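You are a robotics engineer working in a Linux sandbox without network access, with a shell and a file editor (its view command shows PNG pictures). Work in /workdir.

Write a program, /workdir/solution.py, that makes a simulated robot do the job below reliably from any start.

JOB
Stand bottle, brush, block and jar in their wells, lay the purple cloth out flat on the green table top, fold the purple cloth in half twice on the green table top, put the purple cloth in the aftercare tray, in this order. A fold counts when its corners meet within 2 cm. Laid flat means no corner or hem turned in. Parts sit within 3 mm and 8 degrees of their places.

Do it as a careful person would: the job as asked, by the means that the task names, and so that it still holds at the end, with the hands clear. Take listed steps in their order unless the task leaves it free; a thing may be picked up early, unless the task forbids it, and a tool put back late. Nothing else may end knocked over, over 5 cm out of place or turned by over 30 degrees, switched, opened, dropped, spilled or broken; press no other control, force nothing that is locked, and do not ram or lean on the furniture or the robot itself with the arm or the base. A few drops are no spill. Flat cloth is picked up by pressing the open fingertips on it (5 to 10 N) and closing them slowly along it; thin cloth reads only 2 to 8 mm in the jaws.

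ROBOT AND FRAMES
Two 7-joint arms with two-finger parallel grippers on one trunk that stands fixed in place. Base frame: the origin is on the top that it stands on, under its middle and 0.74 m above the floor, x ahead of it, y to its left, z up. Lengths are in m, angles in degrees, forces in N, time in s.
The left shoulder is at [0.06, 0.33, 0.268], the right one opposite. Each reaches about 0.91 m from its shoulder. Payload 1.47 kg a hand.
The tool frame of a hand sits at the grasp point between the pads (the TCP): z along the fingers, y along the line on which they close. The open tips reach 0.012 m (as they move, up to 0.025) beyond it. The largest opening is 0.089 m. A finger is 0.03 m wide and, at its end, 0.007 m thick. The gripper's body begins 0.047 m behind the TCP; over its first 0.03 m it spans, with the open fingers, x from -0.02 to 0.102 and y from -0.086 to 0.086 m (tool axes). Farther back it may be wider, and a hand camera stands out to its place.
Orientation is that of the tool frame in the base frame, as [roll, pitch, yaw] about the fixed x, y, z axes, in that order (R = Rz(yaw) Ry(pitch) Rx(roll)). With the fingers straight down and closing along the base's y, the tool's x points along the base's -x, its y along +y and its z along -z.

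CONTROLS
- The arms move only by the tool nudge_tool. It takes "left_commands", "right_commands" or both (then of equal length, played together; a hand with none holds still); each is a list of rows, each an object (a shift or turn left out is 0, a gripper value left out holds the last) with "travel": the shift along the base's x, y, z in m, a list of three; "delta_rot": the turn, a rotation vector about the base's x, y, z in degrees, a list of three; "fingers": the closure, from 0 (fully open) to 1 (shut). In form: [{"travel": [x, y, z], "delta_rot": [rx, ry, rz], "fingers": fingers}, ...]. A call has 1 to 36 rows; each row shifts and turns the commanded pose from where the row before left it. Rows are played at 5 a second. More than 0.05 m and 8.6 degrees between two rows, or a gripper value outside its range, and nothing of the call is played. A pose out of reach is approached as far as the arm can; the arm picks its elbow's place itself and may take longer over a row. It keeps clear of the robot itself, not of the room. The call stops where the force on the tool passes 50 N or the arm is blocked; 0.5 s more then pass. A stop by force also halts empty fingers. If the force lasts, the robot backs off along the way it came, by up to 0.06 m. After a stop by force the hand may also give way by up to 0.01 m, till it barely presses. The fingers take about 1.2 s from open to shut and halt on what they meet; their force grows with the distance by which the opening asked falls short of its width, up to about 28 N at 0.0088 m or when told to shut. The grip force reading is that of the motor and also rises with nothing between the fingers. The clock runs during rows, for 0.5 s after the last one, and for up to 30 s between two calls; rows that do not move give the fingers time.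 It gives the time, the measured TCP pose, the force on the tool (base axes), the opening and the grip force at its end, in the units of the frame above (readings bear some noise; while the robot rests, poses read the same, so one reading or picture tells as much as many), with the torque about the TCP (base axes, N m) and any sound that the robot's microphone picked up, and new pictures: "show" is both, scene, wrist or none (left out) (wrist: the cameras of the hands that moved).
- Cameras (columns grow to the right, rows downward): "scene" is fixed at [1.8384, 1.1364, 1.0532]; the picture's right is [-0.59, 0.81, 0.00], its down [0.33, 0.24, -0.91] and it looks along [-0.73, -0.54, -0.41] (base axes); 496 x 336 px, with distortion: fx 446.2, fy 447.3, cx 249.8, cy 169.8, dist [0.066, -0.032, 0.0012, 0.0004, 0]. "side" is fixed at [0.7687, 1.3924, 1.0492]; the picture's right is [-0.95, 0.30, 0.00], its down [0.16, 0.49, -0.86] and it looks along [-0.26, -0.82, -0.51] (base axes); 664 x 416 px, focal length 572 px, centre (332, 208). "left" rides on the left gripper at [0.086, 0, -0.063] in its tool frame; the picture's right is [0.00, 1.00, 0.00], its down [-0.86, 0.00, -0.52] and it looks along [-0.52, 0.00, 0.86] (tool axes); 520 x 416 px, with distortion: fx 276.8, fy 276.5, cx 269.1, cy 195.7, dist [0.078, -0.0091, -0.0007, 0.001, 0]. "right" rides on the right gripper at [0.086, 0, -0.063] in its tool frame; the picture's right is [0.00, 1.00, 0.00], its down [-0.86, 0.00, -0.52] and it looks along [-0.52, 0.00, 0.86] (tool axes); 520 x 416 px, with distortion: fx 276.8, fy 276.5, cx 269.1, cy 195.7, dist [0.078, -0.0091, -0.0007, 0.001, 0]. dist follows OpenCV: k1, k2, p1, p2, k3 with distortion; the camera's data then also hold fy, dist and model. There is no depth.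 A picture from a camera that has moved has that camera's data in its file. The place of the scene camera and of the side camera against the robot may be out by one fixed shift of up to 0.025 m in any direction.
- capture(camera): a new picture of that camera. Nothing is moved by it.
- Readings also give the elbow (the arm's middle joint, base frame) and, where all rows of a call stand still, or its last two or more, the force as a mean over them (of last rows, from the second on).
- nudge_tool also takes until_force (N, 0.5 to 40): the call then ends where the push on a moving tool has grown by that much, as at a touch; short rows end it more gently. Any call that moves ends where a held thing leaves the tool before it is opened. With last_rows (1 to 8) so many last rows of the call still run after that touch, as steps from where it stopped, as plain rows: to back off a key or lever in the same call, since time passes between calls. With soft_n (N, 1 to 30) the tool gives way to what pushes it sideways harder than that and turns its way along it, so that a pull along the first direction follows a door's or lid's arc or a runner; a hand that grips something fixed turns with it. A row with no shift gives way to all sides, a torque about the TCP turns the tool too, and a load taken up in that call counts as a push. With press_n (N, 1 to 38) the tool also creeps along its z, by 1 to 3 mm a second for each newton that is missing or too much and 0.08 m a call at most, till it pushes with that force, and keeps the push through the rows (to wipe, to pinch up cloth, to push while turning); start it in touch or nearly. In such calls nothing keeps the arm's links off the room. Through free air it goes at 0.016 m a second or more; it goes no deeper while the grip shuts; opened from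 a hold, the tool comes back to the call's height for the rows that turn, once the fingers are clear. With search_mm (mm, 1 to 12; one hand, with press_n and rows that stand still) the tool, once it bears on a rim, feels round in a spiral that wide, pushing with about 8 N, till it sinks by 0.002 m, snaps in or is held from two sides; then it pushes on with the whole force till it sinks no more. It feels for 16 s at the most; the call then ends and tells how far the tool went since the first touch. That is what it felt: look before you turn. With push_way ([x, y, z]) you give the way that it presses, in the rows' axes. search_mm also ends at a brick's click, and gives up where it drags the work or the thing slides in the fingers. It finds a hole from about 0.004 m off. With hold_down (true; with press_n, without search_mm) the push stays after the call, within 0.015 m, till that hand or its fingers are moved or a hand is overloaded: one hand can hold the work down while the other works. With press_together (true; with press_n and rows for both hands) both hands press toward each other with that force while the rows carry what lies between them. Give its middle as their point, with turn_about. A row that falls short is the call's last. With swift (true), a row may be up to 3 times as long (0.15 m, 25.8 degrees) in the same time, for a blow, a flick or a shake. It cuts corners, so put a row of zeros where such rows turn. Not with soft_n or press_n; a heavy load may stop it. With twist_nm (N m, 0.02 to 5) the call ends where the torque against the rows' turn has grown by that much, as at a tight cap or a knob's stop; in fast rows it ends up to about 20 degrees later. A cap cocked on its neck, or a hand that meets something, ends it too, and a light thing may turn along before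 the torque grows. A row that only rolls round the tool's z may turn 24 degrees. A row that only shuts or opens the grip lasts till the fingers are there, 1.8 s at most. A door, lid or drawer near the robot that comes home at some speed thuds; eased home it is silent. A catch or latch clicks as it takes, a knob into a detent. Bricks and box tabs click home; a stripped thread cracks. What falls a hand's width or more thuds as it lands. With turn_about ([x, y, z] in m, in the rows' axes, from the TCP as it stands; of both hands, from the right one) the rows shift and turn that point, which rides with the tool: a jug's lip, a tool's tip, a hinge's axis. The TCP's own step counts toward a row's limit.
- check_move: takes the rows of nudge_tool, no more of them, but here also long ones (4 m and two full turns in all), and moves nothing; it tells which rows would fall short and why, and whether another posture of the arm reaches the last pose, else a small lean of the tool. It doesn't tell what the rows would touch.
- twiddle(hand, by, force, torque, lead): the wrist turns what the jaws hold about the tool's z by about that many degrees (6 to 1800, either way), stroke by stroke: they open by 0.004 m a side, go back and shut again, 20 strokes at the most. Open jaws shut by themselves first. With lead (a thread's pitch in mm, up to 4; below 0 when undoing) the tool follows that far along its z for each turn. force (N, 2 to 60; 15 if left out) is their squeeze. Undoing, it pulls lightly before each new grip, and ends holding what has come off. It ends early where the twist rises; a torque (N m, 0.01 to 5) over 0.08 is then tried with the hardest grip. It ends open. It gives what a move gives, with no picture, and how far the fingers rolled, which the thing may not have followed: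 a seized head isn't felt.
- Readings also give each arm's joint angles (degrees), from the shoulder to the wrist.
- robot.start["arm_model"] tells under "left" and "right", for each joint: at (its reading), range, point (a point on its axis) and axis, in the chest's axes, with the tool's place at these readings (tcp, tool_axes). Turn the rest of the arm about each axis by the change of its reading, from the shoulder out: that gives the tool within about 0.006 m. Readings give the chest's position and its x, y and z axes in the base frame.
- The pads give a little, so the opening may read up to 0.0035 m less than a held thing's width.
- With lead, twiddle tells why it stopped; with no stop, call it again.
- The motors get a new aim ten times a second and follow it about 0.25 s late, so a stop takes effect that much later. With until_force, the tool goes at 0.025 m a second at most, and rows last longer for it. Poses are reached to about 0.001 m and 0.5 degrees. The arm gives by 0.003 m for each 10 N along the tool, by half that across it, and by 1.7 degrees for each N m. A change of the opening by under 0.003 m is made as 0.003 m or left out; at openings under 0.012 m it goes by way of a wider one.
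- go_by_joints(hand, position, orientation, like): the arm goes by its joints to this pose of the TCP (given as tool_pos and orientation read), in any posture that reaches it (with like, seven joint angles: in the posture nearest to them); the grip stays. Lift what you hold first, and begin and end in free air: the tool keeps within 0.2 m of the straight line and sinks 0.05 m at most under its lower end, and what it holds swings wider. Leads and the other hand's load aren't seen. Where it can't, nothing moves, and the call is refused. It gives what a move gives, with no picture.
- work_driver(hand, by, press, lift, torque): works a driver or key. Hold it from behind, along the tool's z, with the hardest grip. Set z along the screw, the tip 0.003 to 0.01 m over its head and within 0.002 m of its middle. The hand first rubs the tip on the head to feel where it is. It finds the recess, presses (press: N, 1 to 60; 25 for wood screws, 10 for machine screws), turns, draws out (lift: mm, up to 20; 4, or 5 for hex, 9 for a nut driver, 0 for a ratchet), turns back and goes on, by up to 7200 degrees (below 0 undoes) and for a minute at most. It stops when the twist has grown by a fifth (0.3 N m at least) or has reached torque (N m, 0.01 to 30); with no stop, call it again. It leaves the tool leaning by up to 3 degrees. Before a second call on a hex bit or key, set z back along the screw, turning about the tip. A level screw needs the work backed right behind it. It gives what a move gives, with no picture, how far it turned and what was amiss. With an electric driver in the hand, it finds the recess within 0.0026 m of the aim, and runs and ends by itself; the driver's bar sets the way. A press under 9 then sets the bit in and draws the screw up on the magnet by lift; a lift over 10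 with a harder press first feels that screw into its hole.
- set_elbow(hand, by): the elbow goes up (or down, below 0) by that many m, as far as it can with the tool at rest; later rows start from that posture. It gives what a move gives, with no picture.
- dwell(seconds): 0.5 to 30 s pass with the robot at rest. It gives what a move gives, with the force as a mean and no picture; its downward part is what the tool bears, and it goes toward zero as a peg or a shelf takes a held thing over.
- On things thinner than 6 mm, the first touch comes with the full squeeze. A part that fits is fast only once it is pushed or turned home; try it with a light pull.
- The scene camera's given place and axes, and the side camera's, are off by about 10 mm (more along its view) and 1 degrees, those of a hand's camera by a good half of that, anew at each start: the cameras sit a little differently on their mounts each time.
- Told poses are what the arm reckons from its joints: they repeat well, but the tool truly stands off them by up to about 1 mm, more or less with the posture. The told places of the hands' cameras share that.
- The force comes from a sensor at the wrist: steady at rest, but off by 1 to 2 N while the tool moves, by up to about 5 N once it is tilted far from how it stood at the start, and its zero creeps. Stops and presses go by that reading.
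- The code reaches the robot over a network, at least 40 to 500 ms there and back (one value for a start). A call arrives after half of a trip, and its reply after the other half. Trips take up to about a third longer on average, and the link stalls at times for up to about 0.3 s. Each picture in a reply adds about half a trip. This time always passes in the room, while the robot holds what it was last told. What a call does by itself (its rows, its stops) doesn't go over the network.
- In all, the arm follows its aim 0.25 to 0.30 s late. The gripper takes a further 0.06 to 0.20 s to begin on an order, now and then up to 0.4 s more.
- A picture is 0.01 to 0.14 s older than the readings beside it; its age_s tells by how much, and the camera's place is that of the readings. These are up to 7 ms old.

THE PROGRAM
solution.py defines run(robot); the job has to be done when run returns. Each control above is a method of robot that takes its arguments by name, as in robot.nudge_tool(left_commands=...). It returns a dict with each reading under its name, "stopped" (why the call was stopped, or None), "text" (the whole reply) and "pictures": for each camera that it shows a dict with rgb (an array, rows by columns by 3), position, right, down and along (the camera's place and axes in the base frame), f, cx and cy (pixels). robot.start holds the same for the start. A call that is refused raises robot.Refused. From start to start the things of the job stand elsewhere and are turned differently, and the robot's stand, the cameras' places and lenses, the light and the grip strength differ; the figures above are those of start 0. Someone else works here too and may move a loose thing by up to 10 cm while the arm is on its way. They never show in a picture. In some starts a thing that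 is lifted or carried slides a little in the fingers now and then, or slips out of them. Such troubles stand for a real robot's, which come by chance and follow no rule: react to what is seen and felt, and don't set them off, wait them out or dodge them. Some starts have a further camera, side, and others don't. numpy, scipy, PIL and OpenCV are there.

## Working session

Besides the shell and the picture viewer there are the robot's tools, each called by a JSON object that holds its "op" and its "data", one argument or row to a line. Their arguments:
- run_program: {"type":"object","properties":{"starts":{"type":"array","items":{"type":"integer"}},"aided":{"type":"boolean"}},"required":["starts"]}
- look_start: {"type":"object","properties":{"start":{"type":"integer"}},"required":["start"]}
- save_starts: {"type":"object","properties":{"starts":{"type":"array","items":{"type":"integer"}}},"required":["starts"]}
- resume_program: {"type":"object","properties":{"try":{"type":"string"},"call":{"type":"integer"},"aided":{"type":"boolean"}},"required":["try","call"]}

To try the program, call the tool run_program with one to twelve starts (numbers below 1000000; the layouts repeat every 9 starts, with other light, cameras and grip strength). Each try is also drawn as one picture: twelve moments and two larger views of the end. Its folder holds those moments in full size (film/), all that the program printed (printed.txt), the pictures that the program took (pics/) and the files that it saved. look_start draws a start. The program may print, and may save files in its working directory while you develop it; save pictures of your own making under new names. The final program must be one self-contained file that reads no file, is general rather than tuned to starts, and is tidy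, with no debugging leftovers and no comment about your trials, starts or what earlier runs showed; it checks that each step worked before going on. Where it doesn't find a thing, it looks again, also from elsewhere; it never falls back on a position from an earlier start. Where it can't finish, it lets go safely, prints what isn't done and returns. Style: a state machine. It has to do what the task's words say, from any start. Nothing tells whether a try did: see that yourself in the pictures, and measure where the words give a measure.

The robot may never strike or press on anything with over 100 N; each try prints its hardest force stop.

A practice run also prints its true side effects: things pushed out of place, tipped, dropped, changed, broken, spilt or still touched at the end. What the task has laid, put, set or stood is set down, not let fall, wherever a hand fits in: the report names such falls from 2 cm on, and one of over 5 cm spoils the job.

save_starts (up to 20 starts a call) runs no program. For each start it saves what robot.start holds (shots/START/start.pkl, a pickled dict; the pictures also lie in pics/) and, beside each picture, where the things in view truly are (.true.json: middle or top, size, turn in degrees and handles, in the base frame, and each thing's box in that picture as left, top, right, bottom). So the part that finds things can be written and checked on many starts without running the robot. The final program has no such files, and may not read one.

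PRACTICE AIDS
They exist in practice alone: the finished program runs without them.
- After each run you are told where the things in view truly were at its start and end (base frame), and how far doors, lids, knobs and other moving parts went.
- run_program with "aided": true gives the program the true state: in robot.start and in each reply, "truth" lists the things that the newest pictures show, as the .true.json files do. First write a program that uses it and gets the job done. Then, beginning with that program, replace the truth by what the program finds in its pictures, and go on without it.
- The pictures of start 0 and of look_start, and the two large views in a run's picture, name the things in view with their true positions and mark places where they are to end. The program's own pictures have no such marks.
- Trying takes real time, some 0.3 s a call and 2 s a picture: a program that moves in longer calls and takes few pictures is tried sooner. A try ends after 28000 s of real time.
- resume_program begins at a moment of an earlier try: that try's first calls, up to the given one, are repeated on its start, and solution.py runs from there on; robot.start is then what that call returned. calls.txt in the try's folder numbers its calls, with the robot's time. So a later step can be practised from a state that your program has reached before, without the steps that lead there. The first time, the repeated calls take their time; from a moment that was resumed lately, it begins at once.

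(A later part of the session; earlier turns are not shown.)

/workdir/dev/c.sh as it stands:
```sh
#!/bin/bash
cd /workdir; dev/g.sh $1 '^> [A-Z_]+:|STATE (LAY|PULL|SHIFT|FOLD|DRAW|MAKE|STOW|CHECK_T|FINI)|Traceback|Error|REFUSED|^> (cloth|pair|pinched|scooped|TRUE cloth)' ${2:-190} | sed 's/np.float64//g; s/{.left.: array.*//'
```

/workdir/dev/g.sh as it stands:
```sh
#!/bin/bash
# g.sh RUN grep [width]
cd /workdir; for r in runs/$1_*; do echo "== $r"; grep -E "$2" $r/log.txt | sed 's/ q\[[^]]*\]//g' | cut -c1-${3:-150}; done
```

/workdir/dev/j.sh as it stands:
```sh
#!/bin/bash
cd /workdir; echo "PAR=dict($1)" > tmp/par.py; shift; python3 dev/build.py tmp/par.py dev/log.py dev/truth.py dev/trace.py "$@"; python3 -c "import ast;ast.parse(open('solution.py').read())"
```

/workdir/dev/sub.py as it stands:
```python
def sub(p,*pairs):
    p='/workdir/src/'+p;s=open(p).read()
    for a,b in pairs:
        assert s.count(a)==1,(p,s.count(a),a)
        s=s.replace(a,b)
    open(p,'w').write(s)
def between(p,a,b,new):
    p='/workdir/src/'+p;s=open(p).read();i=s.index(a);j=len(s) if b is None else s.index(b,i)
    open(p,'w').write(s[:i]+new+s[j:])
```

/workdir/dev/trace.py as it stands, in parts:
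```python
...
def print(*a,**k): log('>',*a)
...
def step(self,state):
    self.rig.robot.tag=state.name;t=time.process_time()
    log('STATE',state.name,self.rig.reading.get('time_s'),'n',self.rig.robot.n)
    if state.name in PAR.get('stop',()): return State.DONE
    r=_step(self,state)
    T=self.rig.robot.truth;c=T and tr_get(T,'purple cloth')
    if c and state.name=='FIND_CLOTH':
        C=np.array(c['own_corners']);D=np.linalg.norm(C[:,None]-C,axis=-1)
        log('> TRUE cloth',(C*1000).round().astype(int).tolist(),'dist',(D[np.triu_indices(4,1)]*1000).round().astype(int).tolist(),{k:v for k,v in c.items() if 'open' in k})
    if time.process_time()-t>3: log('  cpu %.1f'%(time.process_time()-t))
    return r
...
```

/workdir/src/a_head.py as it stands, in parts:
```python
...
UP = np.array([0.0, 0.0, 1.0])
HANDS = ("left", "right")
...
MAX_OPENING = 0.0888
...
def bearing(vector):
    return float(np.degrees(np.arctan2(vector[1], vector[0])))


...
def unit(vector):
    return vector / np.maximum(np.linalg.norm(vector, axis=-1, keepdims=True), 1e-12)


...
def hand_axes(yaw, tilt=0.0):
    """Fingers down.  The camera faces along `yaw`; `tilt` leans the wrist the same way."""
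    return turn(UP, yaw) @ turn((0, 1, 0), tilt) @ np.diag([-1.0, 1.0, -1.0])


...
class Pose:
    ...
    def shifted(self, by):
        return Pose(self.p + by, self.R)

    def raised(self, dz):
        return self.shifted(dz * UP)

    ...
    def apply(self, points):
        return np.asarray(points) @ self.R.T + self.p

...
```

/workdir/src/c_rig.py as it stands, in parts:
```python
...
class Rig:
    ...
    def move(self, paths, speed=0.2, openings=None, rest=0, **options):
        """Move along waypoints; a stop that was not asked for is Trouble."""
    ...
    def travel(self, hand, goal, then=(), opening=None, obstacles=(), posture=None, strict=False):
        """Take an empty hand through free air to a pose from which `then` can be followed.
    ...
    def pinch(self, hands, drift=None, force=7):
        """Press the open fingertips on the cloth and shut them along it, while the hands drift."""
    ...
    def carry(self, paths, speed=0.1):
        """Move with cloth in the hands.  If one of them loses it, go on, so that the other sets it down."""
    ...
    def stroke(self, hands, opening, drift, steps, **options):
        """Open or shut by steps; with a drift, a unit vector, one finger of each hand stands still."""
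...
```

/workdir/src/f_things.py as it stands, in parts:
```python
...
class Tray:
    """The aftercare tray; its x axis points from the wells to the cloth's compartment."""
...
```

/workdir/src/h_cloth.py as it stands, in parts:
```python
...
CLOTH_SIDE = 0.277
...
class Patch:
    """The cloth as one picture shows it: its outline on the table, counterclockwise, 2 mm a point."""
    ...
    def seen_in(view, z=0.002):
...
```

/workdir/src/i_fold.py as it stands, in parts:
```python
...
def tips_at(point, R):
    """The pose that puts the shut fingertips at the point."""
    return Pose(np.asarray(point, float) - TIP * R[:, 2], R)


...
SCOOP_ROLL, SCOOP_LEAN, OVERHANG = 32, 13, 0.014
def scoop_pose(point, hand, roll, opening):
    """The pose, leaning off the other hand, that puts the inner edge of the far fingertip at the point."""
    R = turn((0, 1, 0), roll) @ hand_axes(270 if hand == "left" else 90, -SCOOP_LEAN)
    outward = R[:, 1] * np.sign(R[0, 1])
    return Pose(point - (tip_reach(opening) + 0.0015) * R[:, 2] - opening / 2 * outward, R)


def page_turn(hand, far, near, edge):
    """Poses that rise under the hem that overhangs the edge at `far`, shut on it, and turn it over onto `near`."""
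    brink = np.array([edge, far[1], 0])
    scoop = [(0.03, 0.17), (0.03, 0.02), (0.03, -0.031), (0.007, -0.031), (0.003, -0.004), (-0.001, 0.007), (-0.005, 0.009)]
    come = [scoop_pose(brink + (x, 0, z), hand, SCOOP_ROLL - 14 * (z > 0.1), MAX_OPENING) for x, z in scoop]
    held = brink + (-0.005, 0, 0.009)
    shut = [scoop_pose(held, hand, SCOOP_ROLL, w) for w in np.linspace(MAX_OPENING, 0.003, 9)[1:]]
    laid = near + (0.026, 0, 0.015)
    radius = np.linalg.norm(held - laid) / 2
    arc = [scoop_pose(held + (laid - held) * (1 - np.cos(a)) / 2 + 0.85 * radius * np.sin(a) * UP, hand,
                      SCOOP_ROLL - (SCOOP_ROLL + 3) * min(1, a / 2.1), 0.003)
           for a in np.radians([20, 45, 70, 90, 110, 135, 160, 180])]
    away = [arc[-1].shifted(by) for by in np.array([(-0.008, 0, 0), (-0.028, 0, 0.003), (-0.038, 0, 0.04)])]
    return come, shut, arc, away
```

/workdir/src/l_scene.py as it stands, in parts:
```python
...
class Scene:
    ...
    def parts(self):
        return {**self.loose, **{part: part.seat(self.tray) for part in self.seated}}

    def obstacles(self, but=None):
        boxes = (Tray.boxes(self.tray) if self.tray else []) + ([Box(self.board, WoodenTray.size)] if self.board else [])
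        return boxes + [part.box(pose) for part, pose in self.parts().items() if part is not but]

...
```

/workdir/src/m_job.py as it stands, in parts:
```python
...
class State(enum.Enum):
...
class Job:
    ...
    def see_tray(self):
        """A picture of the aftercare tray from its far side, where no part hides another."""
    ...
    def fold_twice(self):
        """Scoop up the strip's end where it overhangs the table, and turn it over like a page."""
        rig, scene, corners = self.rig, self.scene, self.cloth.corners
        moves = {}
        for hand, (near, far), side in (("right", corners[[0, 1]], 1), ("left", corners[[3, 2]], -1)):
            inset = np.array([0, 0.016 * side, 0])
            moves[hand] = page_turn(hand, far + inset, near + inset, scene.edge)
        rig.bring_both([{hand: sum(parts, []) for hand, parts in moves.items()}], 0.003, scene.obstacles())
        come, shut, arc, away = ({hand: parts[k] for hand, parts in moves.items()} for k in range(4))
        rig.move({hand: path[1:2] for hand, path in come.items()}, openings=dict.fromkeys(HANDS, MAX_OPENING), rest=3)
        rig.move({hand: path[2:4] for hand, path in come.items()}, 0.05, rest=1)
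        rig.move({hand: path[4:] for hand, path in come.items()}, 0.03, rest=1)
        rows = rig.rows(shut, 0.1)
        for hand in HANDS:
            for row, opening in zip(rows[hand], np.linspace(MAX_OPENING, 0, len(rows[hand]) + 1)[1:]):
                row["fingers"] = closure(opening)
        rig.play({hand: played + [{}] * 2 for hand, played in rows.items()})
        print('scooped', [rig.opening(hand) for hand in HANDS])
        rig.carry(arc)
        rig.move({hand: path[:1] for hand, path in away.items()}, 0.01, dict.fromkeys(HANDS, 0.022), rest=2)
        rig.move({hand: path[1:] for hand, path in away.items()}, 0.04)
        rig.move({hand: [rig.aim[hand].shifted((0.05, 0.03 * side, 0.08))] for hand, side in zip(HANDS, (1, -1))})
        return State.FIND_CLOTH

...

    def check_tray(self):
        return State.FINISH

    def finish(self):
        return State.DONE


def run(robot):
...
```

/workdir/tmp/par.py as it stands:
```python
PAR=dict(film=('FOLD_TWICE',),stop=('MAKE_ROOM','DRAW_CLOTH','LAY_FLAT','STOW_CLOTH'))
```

View /workdir/tmp/m.png

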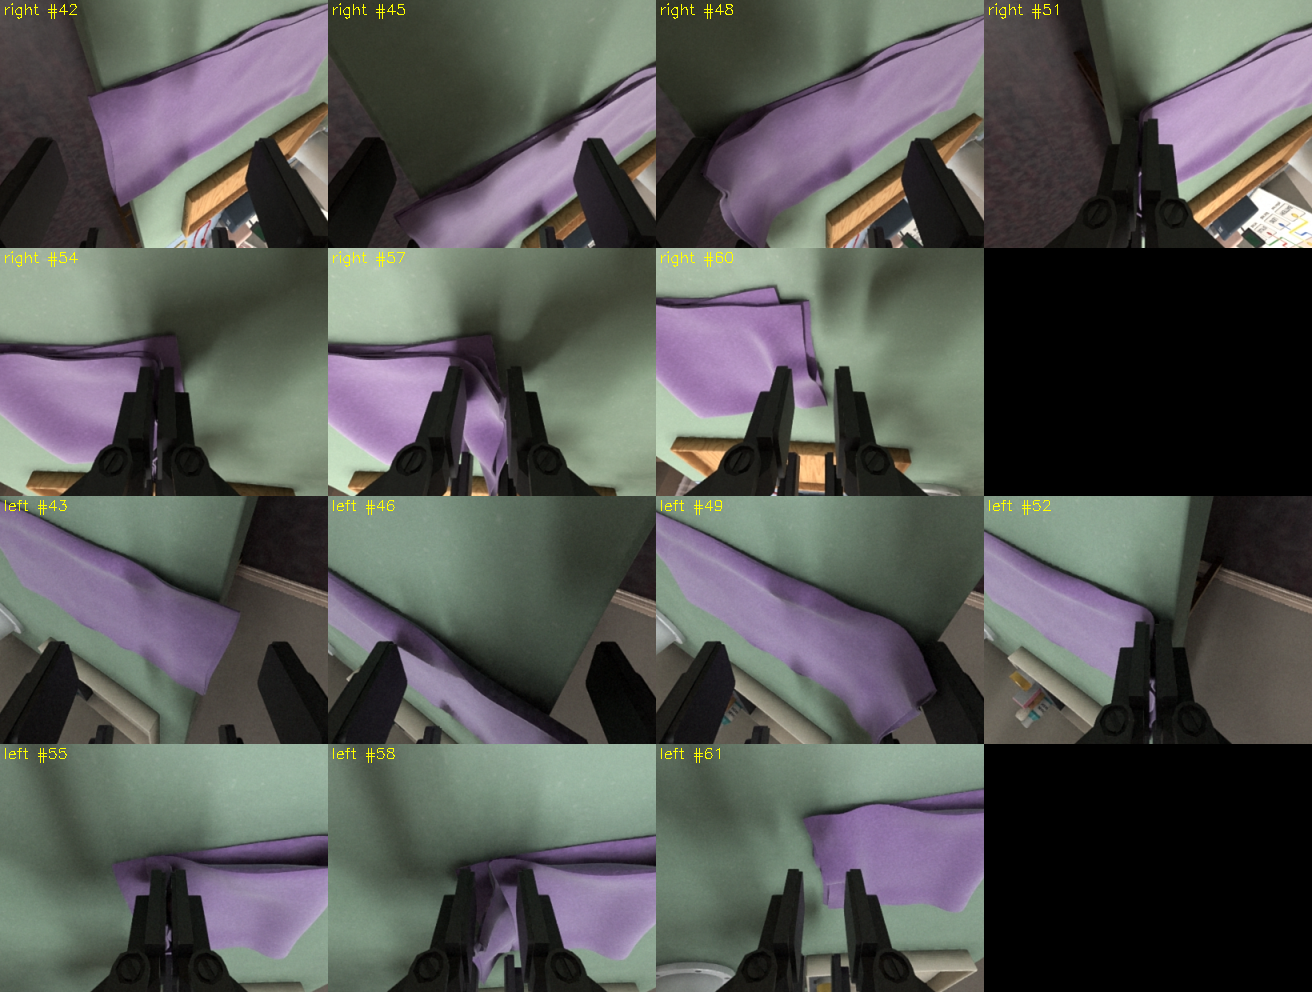

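```bash
cd /workdir && cat > tmp/e.py <<'E'
exec(open('/workdir/dev/sub.py').read())
between('i_fold.py','    held = brink',None,'''    shut = [scoop_pose(brink + (-0.005 - 0.008 * share ** 2, 0, 0.009), hand, SCOOP_ROLL,
                       MAX_OPENING + share * (0.003 - MAX_OPENING)) for share in np.linspace(0, 1, 9)[1:]]
    held = brink + (-0.013, 0, 0.009)
    laid = near + (far[0] - edge + 0.016, 0, 0.017)
    arc = [scoop_pose(held + share * (laid - held) + z * UP, hand, SCOOP_ROLL - (SCOOP_ROLL + 5) * min(1, 1.4 * share), 0.003)
           for share, z in ((0.15, 0.035), (0.35, 0.072), (0.55, 0.08), (0.75, 0.058), (0.92, 0.022), (1, 0))]
    return come, shut, arc


PACKET_PINCH = 0.044


def stowing_way(crease, outward, tray):
    """From a pinch at the folded cloth's crease, up till it hangs, over the tray's rim and down into it."""
    grip = crease - (0.004 + PACKET_PINCH / 2) * outward
    lift = [tips_at(grip + u * outward + z * UP, hand_axes(bearing(outward) + 90))
            for u, z in ((0, 0.025), (-0.02, 0.05), (-0.06, 0.14))]
    return lift + [tips_at(tray.apply((Tray.compartment_x + u, 0, z)), hand_axes(bearing(tray.R[:, 0]) + 90))
                   for u, z in ((-0.06, 0.14), (-0.065, 0.1), (-0.045, 0.078), (0, 0.04), (0.026, 0.014))]

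''')
sub('m_job.py',("come, shut, arc, away = ({hand: parts[k] for hand, parts in moves.items()} for k in range(4))","come, shut, arc = ({hand: parts[k] for hand, parts in moves.items()} for k in range(3))"))
between('m_job.py','        rig.move({hand: path[:1] for hand, path in away.items()}','    def check_tray','''        rig.stroke(HANDS, 0.05, np.array([-1.0, 0, 0]), 5)
        rig.move({hand: [rig.aim[hand].shifted((0, 0.01 * side, 0.07))] for hand, side in zip(HANDS, (1, -1))}, 0.08)
        return State.FIND_CLOTH

    def stow_cloth(self):
        """Pinch the folded cloth at its crease and lay it into the tray's compartment."""
        rig, scene, corners = self.rig, self.scene, self.cloth.corners
        outward = unit(corners[[1, 2]].mean(0) - corners[[0, 3]].mean(0))
        way = stowing_way(corners[[1, 2]].mean(0), outward, scene.tray)
        rig.travel("right", way[0], way[1:], PACKET_PINCH, scene.obstacles())
        rig.pinch(["right"], -outward)
        rig.carry({"right": way[1:4]})
        rig.carry({"right": way[4:]}, 0.08)
        rig.stroke(["right"], PACKET_PINCH, scene.tray.R[:, 0], 5, press_n=3)
        rig.move({"right": [rig.aim["right"].raised(0.08)]}, 0.06)
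        self.expected = scene.tray.p
        return State.CHECK_TRAY

''')
between('m_job.py','    def check_tray','    def finish','''    def check_tray(self):
        view = self.see_tray()
        self.cloth = cloth = Patch.seen_in(view, Tray.floor + 0.004)
        print('cloth', cloth.corners[:, :2].round(4).tolist(), cloth.sides, round(cloth.area / CLOTH_SIDE ** 2, 3))
        return State.FINISH

''')
s=open('/workdir/dev/trace.py').read().replace("state.name=='FIND_CLOTH'","state.name in('FIND_CLOTH','CHECK_TRAY')");open('/workdir/dev/trace.py','w').write(s)
E
python3 tmp/e.py; dev/j.sh ""
```

```text
(no output)
```

{"op": "run_program", "data": {
  "starts": [28,29,31,32,33,34],
  "aided": true
}}

```text
start 28: the program ran to its end; ended at 438 s after 205 calls; force stops 0; side effects: none; picture: runs/062_start28/film.png
truly, at the start (base frame, m): aftercare tray middle [0.288, -0.376, 0.014], turned 89.0 degrees; chain wash bottle middle [0.164, -0.109, 0.04], turned 126.0 degrees; chain brush middle [0.238, -0.128, 0.038], turned 94.0 degrees; buffing block middle [0.415, -0.167, 0.03], turned 61.0 degrees; polish jar middle [0.486, -0.286, 0.021], turned 66.0 degrees; purple cloth middle [0.341, 0.232, 0.012], its own corners [[0.458, 0.135, 0.026], [0.464, 0.327, 0.003], [0.195, 0.302, 0.001], [0.205, 0.142, 0.007]], 63% lying open; green table top top [0.185, -0.072, 0.0], turned -90.0 degrees; aftercare tray top [0.32, -0.376, 0.004], turned -91.0 degrees; wooden tray middle [0.299, 0.153, 0.009], turned 81.0 degrees
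truly, at the end (base frame, m): aftercare tray middle [0.287, -0.376, 0.014], turned 89.0 degrees; chain wash bottle middle [0.194, -0.442, 0.044], turned 126.0 degrees; chain brush middle [0.195, -0.4, 0.042], turned 74.0 degrees; buffing block middle [0.196, -0.362, 0.034], turned 89.0 degrees; polish jar middle [0.196, -0.313, 0.025], turned 66.0 degrees; purple cloth middle [0.344, -0.09, 0.004], its own corners [[0.265, -0.15, 0.004], [0.263, -0.141, 0.006], [0.275, -0.144, 0.01], [0.267, -0.142, 0.001]], 27% lying open; green table top top [0.185, -0.072, 0.0], turned -90.0 degrees; aftercare tray top [0.319, -0.376, 0.004], turned -91.0 degrees; wooden tray middle [0.312, 0.134, 0.009], turned 80.0 degrees; battery pack middle [0.27, 0.468, 0.025], turned 90.0 degrees; red lead middle [0.385, 0.538, 0.003]; yellow lead middle [0.465, 0.538, 0.003]; lens stand middle [0.269, 0.57, 0.055], turned 90.0 degrees

start 29: the program ran to its end; ended at 482 s after 221 calls; force stops 0; side effects: none; picture: runs/062_start29/film.png
truly, at the start (base frame, m): aftercare tray middle [0.357, -0.382, 0.014], turned 88.0 degrees; chain wash bottle middle [0.359, -0.16, 0.04], turned 76.0 degrees; chain brush middle [0.26, -0.176, 0.038], turned 77.0 degrees; buffing block middle [0.353, -0.112, 0.03], turned 113.0 degrees; polish jar middle [0.442, -0.112, 0.021], turned 86.0 degrees; purple cloth middle [0.341, 0.232, 0.013], its own corners [[0.453, 0.169, 0.001], [0.467, 0.329, 0.003], [0.196, 0.301, 0.001], [0.205, 0.143, 0.007]], 61% lying open; green table top top [0.185, -0.073, 0.0], turned -90.0 degrees; aftercare tray top [0.389, -0.383, 0.004], turned -92.0 degrees; wooden tray middle [0.245, 0.144, 0.009], turned 82.0 degrees
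truly, at the end (base frame, m): aftercare tray middle [0.357, -0.384, 0.014], turned 88.0 degrees; chain wash bottle middle [0.262, -0.449, 0.044], turned 75.0 degrees; chain brush middle [0.264, -0.407, 0.042], turned 8.0 degrees; buffing block middle [0.266, -0.369, 0.034], turned 88.0 degrees; polish jar middle [0.268, -0.32, 0.025], turned 87.0 degrees; purple cloth middle [0.37, -0.12, 0.001], its own corners [[0.238, -0.268, 0.002], [0.51, -0.255, 0.001], [0.5, 0.023, 0.001], [0.255, -0.016, 0.001]], 100% lying open; green table top top [0.185, -0.073, 0.0], turned -90.0 degrees; aftercare tray top [0.389, -0.386, 0.004], turned -92.0 degrees; wooden tray middle [0.245, 0.145, 0.009], turned 82.0 degrees; battery pack middle [0.27, 0.468, 0.025], turned 90.0 degrees; red lead middle [0.385, 0.538, 0.003]; yellow lead middle [0.465, 0.538, 0.003]; lens stand middle [0.269, 0.57, 0.055], turned 90.0 degrees

start 31: the program ran to its end; ended at 160 s after 60 calls; force stops 0; side effects: none; picture: runs/062_start31/film.png
truly, at the start (base frame, m): aftercare tray middle [0.339, -0.39, 0.014], turned 84.0 degrees; chain wash bottle middle [0.207, -0.148, 0.04], turned 53.0 degrees; chain brush middle [0.245, -0.201, 0.038], turned 113.0 degrees; buffing block middle [0.321, -0.172, 0.03], turned 81.0 degrees; polish jar middle [0.432, -0.148, 0.021], turned 116.0 degrees; purple cloth middle [0.341, 0.232, 0.013], its own corners [[0.452, 0.19, 0.009], [0.468, 0.327, 0.003], [0.196, 0.3, 0.001], [0.204, 0.144, 0.007]], 61% lying open; green table top top [0.185, -0.073, 0.0], turned -90.0 degrees; aftercare tray top [0.371, -0.393, 0.004], turned -96.0 degrees; wooden tray middle [0.271, 0.138, 0.009], turned 94.0 degrees
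truly, at the end (base frame, m): aftercare tray middle [0.339, -0.39, 0.014], turned 84.0 degrees; chain wash bottle middle [0.207, -0.148, 0.04], turned 53.0 degrees; chain brush middle [0.245, -0.201, 0.038], turned 113.0 degrees; buffing block middle [0.321, -0.172, 0.03], turned 81.0 degrees; polish jar middle [0.432, -0.148, 0.021], turned 116.0 degrees; purple cloth middle [0.341, 0.232, 0.013], its own corners [[0.452, 0.19, 0.009], [0.468, 0.327, 0.003], [0.196, 0.3, 0.001], [0.204, 0.144, 0.007]], 61% lying open; green table top top [0.185, -0.073, 0.0], turned -90.0 degrees; aftercare tray top [0.371, -0.393, 0.004], turned -96.0 degrees; wooden tray middle [0.271, 0.138, 0.009], turned 94.0 degrees; battery pack middle [0.27, 0.468, 0.025], turned 90.0 degrees; red lead middle [0.385, 0.538, 0.003]

start 32: the program ran to its end; ended at 222 s after 111 calls; force stops 0; side effects: none; picture: runs/062_start32/film.png
truly, at the start (base frame, m): aftercare tray middle [0.379, -0.384, 0.014], turned 90.0 degrees; chain wash bottle middle [0.257, -0.12, 0.04], turned 106.0 degrees; chain brush middle [0.313, -0.132, 0.038], turned 110.0 degrees; buffing block middle [0.405, -0.221, 0.03], turned 89.0 degrees; polish jar middle [0.464, -0.135, 0.021], turned 109.0 degrees; purple cloth middle [0.341, 0.23, 0.014], its own corners [[0.463, 0.172, 0.006], [0.462, 0.318, 0.006], [0.196, 0.299, 0.008], [0.204, 0.143, 0.007]], 60% lying open; green table top top [0.185, -0.073, 0.0], turned -90.0 degrees; aftercare tray top [0.411, -0.384, 0.004], turned -90.0 degrees; wooden tray middle [0.338, 0.216, 0.009], turned 93.0 degrees
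truly, at the end (base frame, m): aftercare tray middle [0.379, -0.384, 0.014], turned 90.0 degrees; chain wash bottle middle [0.266, -0.271, 0.034], turned 119.0 degrees; chain brush middle [0.313, -0.132, 0.038], turned 110.0 degrees; buffing block middle [0.405, -0.221, 0.03], turned 89.0 degrees; polish jar middle [0.464, -0.135, 0.021], turned 109.0 degrees; purple cloth middle [0.341, 0.23, 0.014], its own corners [[0.463, 0.172, 0.006], [0.462, 0.318, 0.006], [0.196, 0.299, 0.008], [0.204, 0.143, 0.007]], 60% lying open; green table top top [0.185, -0.073, 0.0], turned -90.0 degrees; aftercare tray top [0.411, -0.384, 0.004], turned -90.0 degrees; wooden tray middle [0.338, 0.216, 0.009], turned 93.0 degrees; battery pack middle [0.27, 0.468, 0.025], turned 90.0 degrees; red lead middle [0.385, 0.538, 0.003]; lens stand middle [0.269, 0.57, 0.055], turned 90.0 degrees

start 33: the program ran to its end; ended at 170 s after 60 calls; force stops 0; side effects: none; picture: runs/062_start33/film.png
truly, at the start (base frame, m): aftercare tray middle [0.378, -0.397, 0.014], turned 88.0 degrees; chain wash bottle middle [0.306, -0.148, 0.04], turned 52.0 degrees; chain brush middle [0.245, -0.127, 0.038], turned 65.0 degrees; buffing block middle [0.349, -0.235, 0.03], turned 117.0 degrees; polish jar middle [0.416, -0.135, 0.021], turned 98.0 degrees; purple cloth middle [0.341, 0.235, 0.011], its own corners [[0.455, 0.157, 0.001], [0.467, 0.328, 0.003], [0.196, 0.299, 0.001], [0.208, 0.145, 0.006]], 61% lying open; green table top top [0.185, -0.073, 0.0], turned -90.0 degrees; aftercare tray top [0.41, -0.398, 0.004], turned -92.0 degrees; wooden tray middle [0.277, 0.115, 0.009], turned 70.0 degrees
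truly, at the end (base frame, m): aftercare tray middle [0.378, -0.397, 0.014], turned 88.0 degrees; chain wash bottle middle [0.306, -0.148, 0.04], turned 52.0 degrees; chain brush middle [0.245, -0.127, 0.038], turned 65.0 degrees; buffing block middle [0.349, -0.235, 0.03], turned 117.0 degrees; polish jar middle [0.416, -0.135, 0.021], turned 98.0 degrees; purple cloth middle [0.341, 0.235, 0.011], its own corners [[0.455, 0.157, 0.001], [0.467, 0.328, 0.003], [0.196, 0.299, 0.001], [0.208, 0.145, 0.006]], 61% lying open; green table top top [0.185, -0.073, 0.0], turned -90.0 degrees; aftercare tray top [0.41, -0.398, 0.004], turned -92.0 degrees; wooden tray middle [0.277, 0.115, 0.009], turned 70.0 degrees; battery pack middle [0.27, 0.468, 0.025], turned 90.0 degrees; red lead middle [0.385, 0.538, 0.003]

start 34: the program ran to its end; ended at 412 s after 195 calls; force stops 0; side effects: none; picture: runs/062_start34/film.png
truly, at the start (base frame, m): aftercare tray middle [0.372, -0.402, 0.014], turned 93.0 degrees; chain wash bottle middle [0.273, -0.257, 0.04], turned 66.0 degrees; chain brush middle [0.23, -0.166, 0.038], turned 57.0 degrees; buffing block middle [0.356, -0.131, 0.03], turned 54.0 degrees; polish jar middle [0.493, -0.118, 0.021], turned 116.0 degrees; purple cloth middle [0.341, 0.233, 0.011], its own corners [[0.443, 0.186, 0.003], [0.467, 0.328, 0.003], [0.196, 0.299, 0.001], [0.204, 0.145, 0.007]], 61% lying open; green table top top [0.185, -0.072, 0.0], turned -90.0 degrees; aftercare tray top [0.404, -0.4, 0.004], turned -87.0 degrees; wooden tray middle [0.262, 0.129, 0.009], turned 84.0 degrees
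truly, at the end (base frame, m): aftercare tray middle [0.373, -0.405, 0.014], turned 92.0 degrees; chain wash bottle middle [0.283, -0.476, 0.044], turned 66.0 degrees; chain brush middle [0.281, -0.434, 0.042], turned 12.0 degrees; buffing block middle [0.28, -0.396, 0.034], turned 92.0 degrees; polish jar middle [0.279, -0.347, 0.025], turned 116.0 degrees; purple cloth middle [0.38, -0.352, 0.019], its own corners [[0.389, -0.212, 0.001], [0.384, -0.249, 0.003], [0.343, -0.462, 0.005], [0.312, -0.392, 0.035]], 35% lying open; green table top top [0.185, -0.072, 0.0], turned -90.0 degrees; aftercare tray top [0.405, -0.404, 0.004], turned -88.0 degrees; wooden tray middle [0.262, 0.129, 0.009], turned 84.0 degrees; battery pack middle [0.27, 0.468, 0.025], turned 90.0 degrees; red lead middle [0.385, 0.538, 0.003]; yellow lead middle [0.465, 0.538, 0.003]; lens stand middle [0.269, 0.57, 0.055], turned 90.0 degrees
```

```bash
cd /workdir; dev/c.sh 062 170 | grep -v "^> pair"
```

```text
== runs/062_start28
> cloth [[0.2071, 0.1424], [0.4655, 0.131], [0.4643, 0.3255], [0.1977, 0.3006]] [0.2586 0.1945 0.2678 0.1584] 0.626 -0.048
> TRUE cloth [[458, 135, 26], [464, 327, 3], [195, 302, 1], [205, 142, 7]] dist [193, 313, 254, 270, 318, 160] {'lies_open': 0.63}
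STATE MAKE_ROOM 190.7 n 90
STATE DRAW_CLOTH 190.7 n 90
> pinched [0.002]
> cloth [[0.3575, -0.2703], [0.4197, -0.2423], [0.4451, 0.0268], [0.1834, -0.046]] [0.0682 0.2703 0.2717 0.284 ] 0.739 -0.0644
> TRUE cloth [[380, -149, 1], [447, 27, 3], [180, -45, 1], [380, -175, 1]] dist [188, 225, 26, 277, 213, 239] {'lies_open': 0.77}
STATE LAY_FLAT 221.9 n 103
> pinched [0.0024, 0.0015]
> cloth [[0.3156, -0.2598], [0.5559, -0.2643], [0.5572, -0.0023], [0.3267, 0.0117]] [0.2403 0.262  0.2309 0.2716] 0.823 0.015
> TRUE cloth [[314, -262, 2], [554, -270, -39], [556, 4, -51], [325, 12, 4]] dist [244, 363, 274, 274, 366, 238] {'lies_open': 0.86}
STATE PULL_BACK 275.1 n 129
> cloth [[0.2387, -0.2671], [0.5123, -0.2776], [0.5251, -0.0049], [0.2522, 0.0062]] [0.2738 0.273  0.2732 0.2736] 0.984 -0.0177
> TRUE cloth [[238, -270, 2], [515, -280, 1], [526, -2, 3], [250, 6, 4]] dist [277, 393, 276, 278, 390, 276] {'lies_open': 1.0}
STATE FOLD_ONCE 308.2 n 147
> pinched [0.0028, 0.0028]
> cloth [[0.2786, -0.1513], [0.5565, -0.1544], [0.5672, -0.0121], [0.2827, -0.0148]] [0.2779 0.1427 0.2845 0.1366] 0.506 0.0249
> TRUE cloth [[278, -153, 4], [556, -154, 0], [557, -151, -4], [282, -149, 1]] dist [278, 279, 6, 5, 274, 275] {'lies_open': 0.53}
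STATE FOLD_TWICE 367.5 n 168
> scooped [0.0028, 0.0028]
> FOLD_TWICE: stopped in row 6 (right hand): the arm was blocked (upper arm on something outside); the commanded pose is now the measured one
> FIND_CLOTH: stopped in row 3 (right hand): the arm was blocked (upper arm on something outside); the commanded pose is now the measured one
> TRUE cloth [[265, -150, 4], [263, -141, 6], [275, -144, 10], [267, -142, 1]] dist [9, 13, 9, 13, 6, 12] {'lies_open': 0.27}
> FIND_CLOTH: stopped in row 3 (right hand): the arm was blocked (upper arm on something outside); the commanded pose is now the measured one
> TRUE cloth [[265, -150, 4], [263, -141, 6], [275, -144, 10], [267, -142, 1]] dist [9, 13, 9, 13, 6, 12] {'lies_open': 0.27}
> cloth [[0.2657, -0.148], [0.3994, -0.1704], [0.4203, -0.0318], [0.2889, -0.0069]] [0.1356 0.1402 0.1337 0.143 ] 0.254 -0.1232
> TRUE cloth [[265, -150, 4], [263, -141, 6], [275, -144, 10], [267, -142, 1]] dist [9, 13, 9, 13, 6, 12] {'lies_open': 0.27}
STATE STOW_CLOTH 423.7 n 191
> STOW_CLOTH: the right arm has no clear posture there
> cloth [[0.2654, -0.1474], [0.3991, -0.1715], [0.4222, -0.0325], [0.2928, -0.0075]] [0.1359 0.141  0.1317 0.1426] 0.254 -0.1205
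> TRUE cloth [[265, -150, 4], [263, -141, 6], [275, -144, 10], [267, -142, 1]] dist [9, 13, 9, 13, 6, 12] {'lies_open': 0.27}
STATE STOW_CLOTH 430.4 n 195
> STOW_CLOTH: the right arm has no clear posture there
> cloth [[0.2652, -0.1476], [0.3989, -0.1716], [0.4231, -0.0342], [0.2925, -0.0074]] [0.1358 0.1396 0.1333 0.1429] 0.254 -0.1206
> TRUE cloth [[265, -150, 4], [263, -141, 6], [275, -144, 10], [267, -142, 1]] dist [9, 13, 9, 13, 6, 12] {'lies_open': 0.27}
STATE STOW_CLOTH 431.8 n 197
> STOW_CLOTH: the right arm has no clear posture there
> cloth [[0.2655, -0.1472], [0.3989, -0.1714], [0.4218, -0.0324], [0.2924, -0.0071]] [0.1356 0.1409 0.1318 0.1426] 0.253 -0.1209
> TRUE cloth [[265, -150, 4], [263, -141, 6], [275, -144, 10], [267, -142, 1]] dist [9, 13, 9, 13, 6, 12] {'lies_open': 0.27}
STATE STOW_CLOTH 433.4 n 199
> STOW_CLOTH: the right arm has no clear posture there
> cloth [[0.2654, -0.147], [0.3987, -0.1716], [0.4218, -0.0324], [0.2924, -0.0071]] [0.1356 0.141  0.1318 0.1424] 0.254 -0.1209
> TRUE cloth [[265, -150, 4], [263, -141, 6], [275, -144, 10], [267, -142, 1]] dist [9, 13, 9, 13, 6, 12] {'lies_open': 0.27}
STATE STOW_CLOTH 434.9 n 201
> STOW_CLOTH: the right arm has no clear posture there
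> cloth [[0.2657, -0.1475], [0.3992, -0.1712], [0.4215, -0.0322], [0.2922, -0.0074]] [0.1356 0.1408 0.1317 0.1426] 0.253 -0.1214
> TRUE cloth [[265, -150, 4], [263, -141, 6], [275, -144, 10], [267, -142, 1]] dist [9, 13, 9, 13, 6, 12] {'lies_open': 0.27}
STATE STOW_CLOTH 436.4 n 203
> STOW_CLOTH: the right arm has no clear posture there
> cloth [[0.2655, -0.1472], [0.3989, -0.1714], [0.4218, -0.0324], [0.2924, -0.0071]] [0.1356 0.1409 0.1318 0.1426] 0.253 -0.1209
> TRUE cloth [[265, -150, 4], [263, -141, 6], [275, -144, 10], [267, -142, 1]] dist [9, 13, 9, 13, 6, 12] {'lies_open': 0.27}
STATE STOW_CLOTH 438.1 n 205
> STOW_CLOTH: the right arm has no clear posture there
> TRUE cloth [[265, -150, 4], [263, -141, 6], [275, -144, 10], [267, -142, 1]] dist [9, 13, 9, 13, 6, 12] {'lies_open': 0.27}
STATE FINISH 438.1 n 205
== runs/062_start29
> cloth [[0.2024, 0.148], [0.4658, 0.1711], [0.4628, 0.3314], [0.1936, 0.3016]] [0.2645 0.1603 0.2709 0.1539] 0.603 -0.0556
> TRUE cloth [[453, 169, 1], [467, 329, 3], [196, 301, 1], [205, 143, 7]] dist [161, 289, 249, 272, 321, 158] {'lies_open': 0.61}
STATE MAKE_ROOM 197.8 n 90
STATE DRAW_CLOTH 197.8 n 90
> pinched [0.0028]
> cloth [[0.244, -0.2075], [0.5163, -0.2592], [0.497, 0.0048], [0.2279, -0.0215]] [0.2771 0.2647 0.2703 0.1867] 0.874 -0.0257
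> TRUE cloth [[519, -261, 2], [500, 6, 3], [226, -19, 1], [324, -184, 1]] dist [268, 380, 210, 275, 259, 192] {'lies_open': 0.91}
STATE LAY_FLAT 226.2 n 101
> pinched [0.0024, 0.0024]
> cloth [[0.3193, -0.2691], [0.5539, -0.2704], [0.5531, -0.0123], [0.3486, -0.0029]] [0.2346 0.2581 0.2046 0.2679] 0.847 0.0275
> TRUE cloth [[319, -271, 2], [542, -272, -37], [541, -22, -44], [353, -28, 1]] dist [226, 337, 245, 250, 311, 193] {'lies_open': 0.88}
STATE PULL_BACK 271.9 n 121
> cloth [[0.2414, -0.2626], [0.5095, -0.2539], [0.4996, 0.0194], [0.2533, 0.01]] [0.2682 0.2735 0.2466 0.2729] 0.97 -0.0317
> TRUE cloth [[239, -264, 2], [513, -256, 1], [501, 22, 1], [257, -16, 1]] dist [274, 388, 249, 278, 351, 247] {'lies_open': 1.0}
STATE LAY_FLAT 310.2 n 145
> pinched [0.0024, 0.0024]
> cloth [[0.3183, -0.2672], [0.5628, -0.2741], [0.5488, -0.0042], [0.3505, 0.003]] [0.2446 0.2702 0.1984 0.2721] 0.831 0.0236
> TRUE cloth [[318, -269, 2], [541, -270, 3], [551, -4, -54], [353, -23, 1]] dist [223, 357, 248, 272, 310, 206] {'lies_open': 0.87}
STATE PULL_BACK 359.0 n 165
> cloth [[0.2397, -0.2647], [0.5073, -0.2535], [0.4979, 0.0201], [0.2515, 0.0104]] [0.2678 0.2737 0.2466 0.2753] 0.975 -0.0335
> TRUE cloth [[238, -267, 2], [510, -254, 1], [500, 23, 1], [255, -16, 1]] dist [272, 391, 252, 277, 349, 248] {'lies_open': 1.0}
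STATE LAY_FLAT 389.1 n 180
> pinched [0.0024, 0.0024]
> cloth [[0.3185, -0.2675], [0.5644, -0.2724], [0.5471, -0.0012], [0.352, 0.0037]] [0.2459 0.2717 0.1952 0.2733] 0.818 0.0233
> TRUE cloth [[317, -270, 2], [541, -270, 3], [550, -4, -54], [355, -22, 1]] dist [224, 358, 251, 272, 310, 203] {'lies_open': 0.87}
STATE PULL_BACK 443.5 n 203
  REFUSED go_by_joints it found no way there; nothing moved {'position': [0.53, -0.045, 0.641], 'like': [111.063, 8.292, -84.998, 121.769, 1.034, -66.963, -111.254]}
> cloth [[0.24, -0.266], [0.5088, -0.2528], [0.4978, 0.0204], [0.2511, 0.0095]] [0.2691 0.2734 0.247  0.2757] 0.977 -0.0328
> TRUE cloth [[238, -268, 2], [510, -255, 1], [500, 23, 1], [255, -16, 1]] dist [272, 392, 253, 278, 349, 248] {'lies_open': 1.0}
STATE LAY_FLAT 482.3 n 221
STATE FINISH 482.3 n 221
== runs/062_start31
> SURVEY: the left camera's pictures of the tray do not agree
> SURVEY: the left camera's pictures of the tray do not agree
> SURVEY: the left camera's pictures of the tray do not agree
> SURVEY: the left camera's pictures of the tray do not agree
> SURVEY: the left camera's pictures of the tray do not agree
> SURVEY: the left camera's pictures of the tray do not agree
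> SURVEY: the left camera's pictures of the tray do not agree
> SURVEY: the left camera's pictures of the tray do not agree
> SURVEY: the left camera's pictures of the tray do not agree
> SURVEY: the left camera's pictures of the tray do not agree
> SURVEY: the left camera's pictures of the tray do not agree
> SURVEY: the left camera's pictures of the tray do not agree
> SURVEY: the left camera's pictures of the tray do not agree
> SURVEY: the left camera's pictures of the tray do not agree
STATE FINISH 159.4 n 60
== runs/062_start32
> CARRY_PART: stopped in row 9 (right hand): the held thing left the tool; the commanded pose is now the measured one
> REACH_PART: no clear way to move the bottle
> REACH_PART: no clear way to move the bottle
> REACH_PART: no clear way to move the bottle
> REACH_PART: no clear way to move the bottle
> REACH_PART: no clear way to move the bottle
> REACH_PART: no clear way to move the bottle
> REACH_PART: no clear way to move the bottle
> REACH_PART: no clear way to move the bottle
> REACH_PART: no clear way to move the bottle
> FIND_PARTS: the bottle is not to be seen
> REACH_PART: no clear way to move the bottle
> REACH_PART: no clear way to move the bottle
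> REACH_PART: no clear way to move the bottle
> REACH_PART: no clear way to move the bottle
STATE FINISH 221.7 n 111
== runs/062_start33
> SURVEY: the left camera's pictures of the tray do not agree
> SURVEY: the left camera's pictures of the tray do not agree
> SURVEY: the left camera's pictures of the tray do not agree
> SURVEY: the left camera's pictures of the tray do not agree
> SURVEY: the left camera's pictures of the tray do not agree
> SURVEY: the left camera's pictures of the tray do not agree
> SURVEY: the left camera's pictures of the tray do not agree
> SURVEY: the left camera's pictures of the tray do not agree
> SURVEY: the left camera's pictures of the tray do not agree
> SURVEY: the left camera's pictures of the tray do not agree
> SURVEY: the left camera's pictures of the tray do not agree
> SURVEY: the left camera's pictures of the tray do not agree
> SURVEY: the left camera's pictures of the tray do not agree
> SURVEY: the left camera's pictures of the tray do not agree
STATE FINISH 169.6 n 60
== runs/062_start34
> cloth [[0.2016, 0.1468], [0.4652, 0.1614], [0.4633, 0.326], [0.1951, 0.2987]] [0.264  0.1646 0.2696 0.1521] 0.605 -0.0547
> TRUE cloth [[443, 186, 3], [467, 328, 3], [196, 299, 1], [204, 145, 7]] dist [144, 272, 243, 273, 320, 154] {'lies_open': 0.61}
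STATE MAKE_ROOM 180.2 n 94
STATE DRAW_CLOTH 180.2 n 94
> pinched [0.0024]
> cloth [[0.34, -0.2821], [0.5083, -0.1899], [0.5196, -0.0297], [0.2455, -0.0356]] [0.192  0.1606 0.2741 0.264 ] 0.743 -0.025
> TRUE cloth [[404, -175, 1], [520, -29, 3], [241, -35, 1], [286, -228, 2]] dist [186, 215, 129, 279, 307, 198] {'lies_open': 0.77}
STATE LAY_FLAT 211.3 n 107
> pinched [0.0028, 0.0024]
> cloth [[0.3319, -0.2846], [0.5522, -0.2725], [0.5592, -0.007], [0.321, -0.0142]] [0.2207 0.2656 0.2384 0.2706] 0.815 0.0175
> TRUE cloth [[330, -288, 1], [552, -277, -53], [558, -1, -40], [319, -14, 2]] dist [229, 369, 274, 276, 356, 243] {'lies_open': 0.85}
STATE PULL_BACK 255.2 n 125
> cloth [[0.2494, -0.2829], [0.5197, -0.2845], [0.5208, -0.0094], [0.2501, -0.0098]] [0.2704 0.2751 0.2707 0.2731] 0.979 -0.0164
> TRUE cloth [[247, -285, 1], [522, -286, 2], [522, -7, 1], [248, -9, 2]] dist [275, 391, 276, 279, 390, 274] {'lies_open': 1.0}
STATE FOLD_ONCE 294.6 n 144
> pinched [0.0024, 0.0024]
> cloth [[0.2827, -0.1606], [0.5579, -0.1637], [0.5657, -0.0205], [0.2818, -0.0261]] [0.2753 0.1434 0.284  0.1345] 0.503 0.0223
> TRUE cloth [[279, -162, 3], [556, -163, 1], [558, -159, -3], [284, -159, 1]] dist [277, 279, 6, 6, 272, 274] {'lies_open': 0.53}
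STATE FOLD_TWICE 343.1 n 168
> scooped [0.0024, 0.0028]
> cloth [[0.2736, -0.1618], [0.4071, -0.1741], [0.4191, -0.0357], [0.2865, -0.0196]] [0.1341 0.1389 0.1336 0.1428] 0.254 -0.1255
> TRUE cloth [[271, -164, 2], [270, -155, 5], [281, -156, 9], [272, -155, 1]] dist [10, 15, 9, 12, 4, 12] {'lies_open': 0.27}
STATE STOW_CLOTH 378.7 n 180
> pinched [0.01]
STATE CHECK_TRAY 404.7 n 190
> cloth [[0.3482, -0.4598], [0.4373, -0.4711], [0.3951, -0.2191], [0.2711, -0.2949]] [0.0898 0.2555 0.1454 0.182 ] 0.342
> TRUE cloth [[389, -212, 1], [384, -249, 3], [343, -462, 5], [312, -392, 35]] dist [37, 254, 199, 217, 163, 82] {'lies_open': 0.35}
STATE FINISH 411.9 n 195
```

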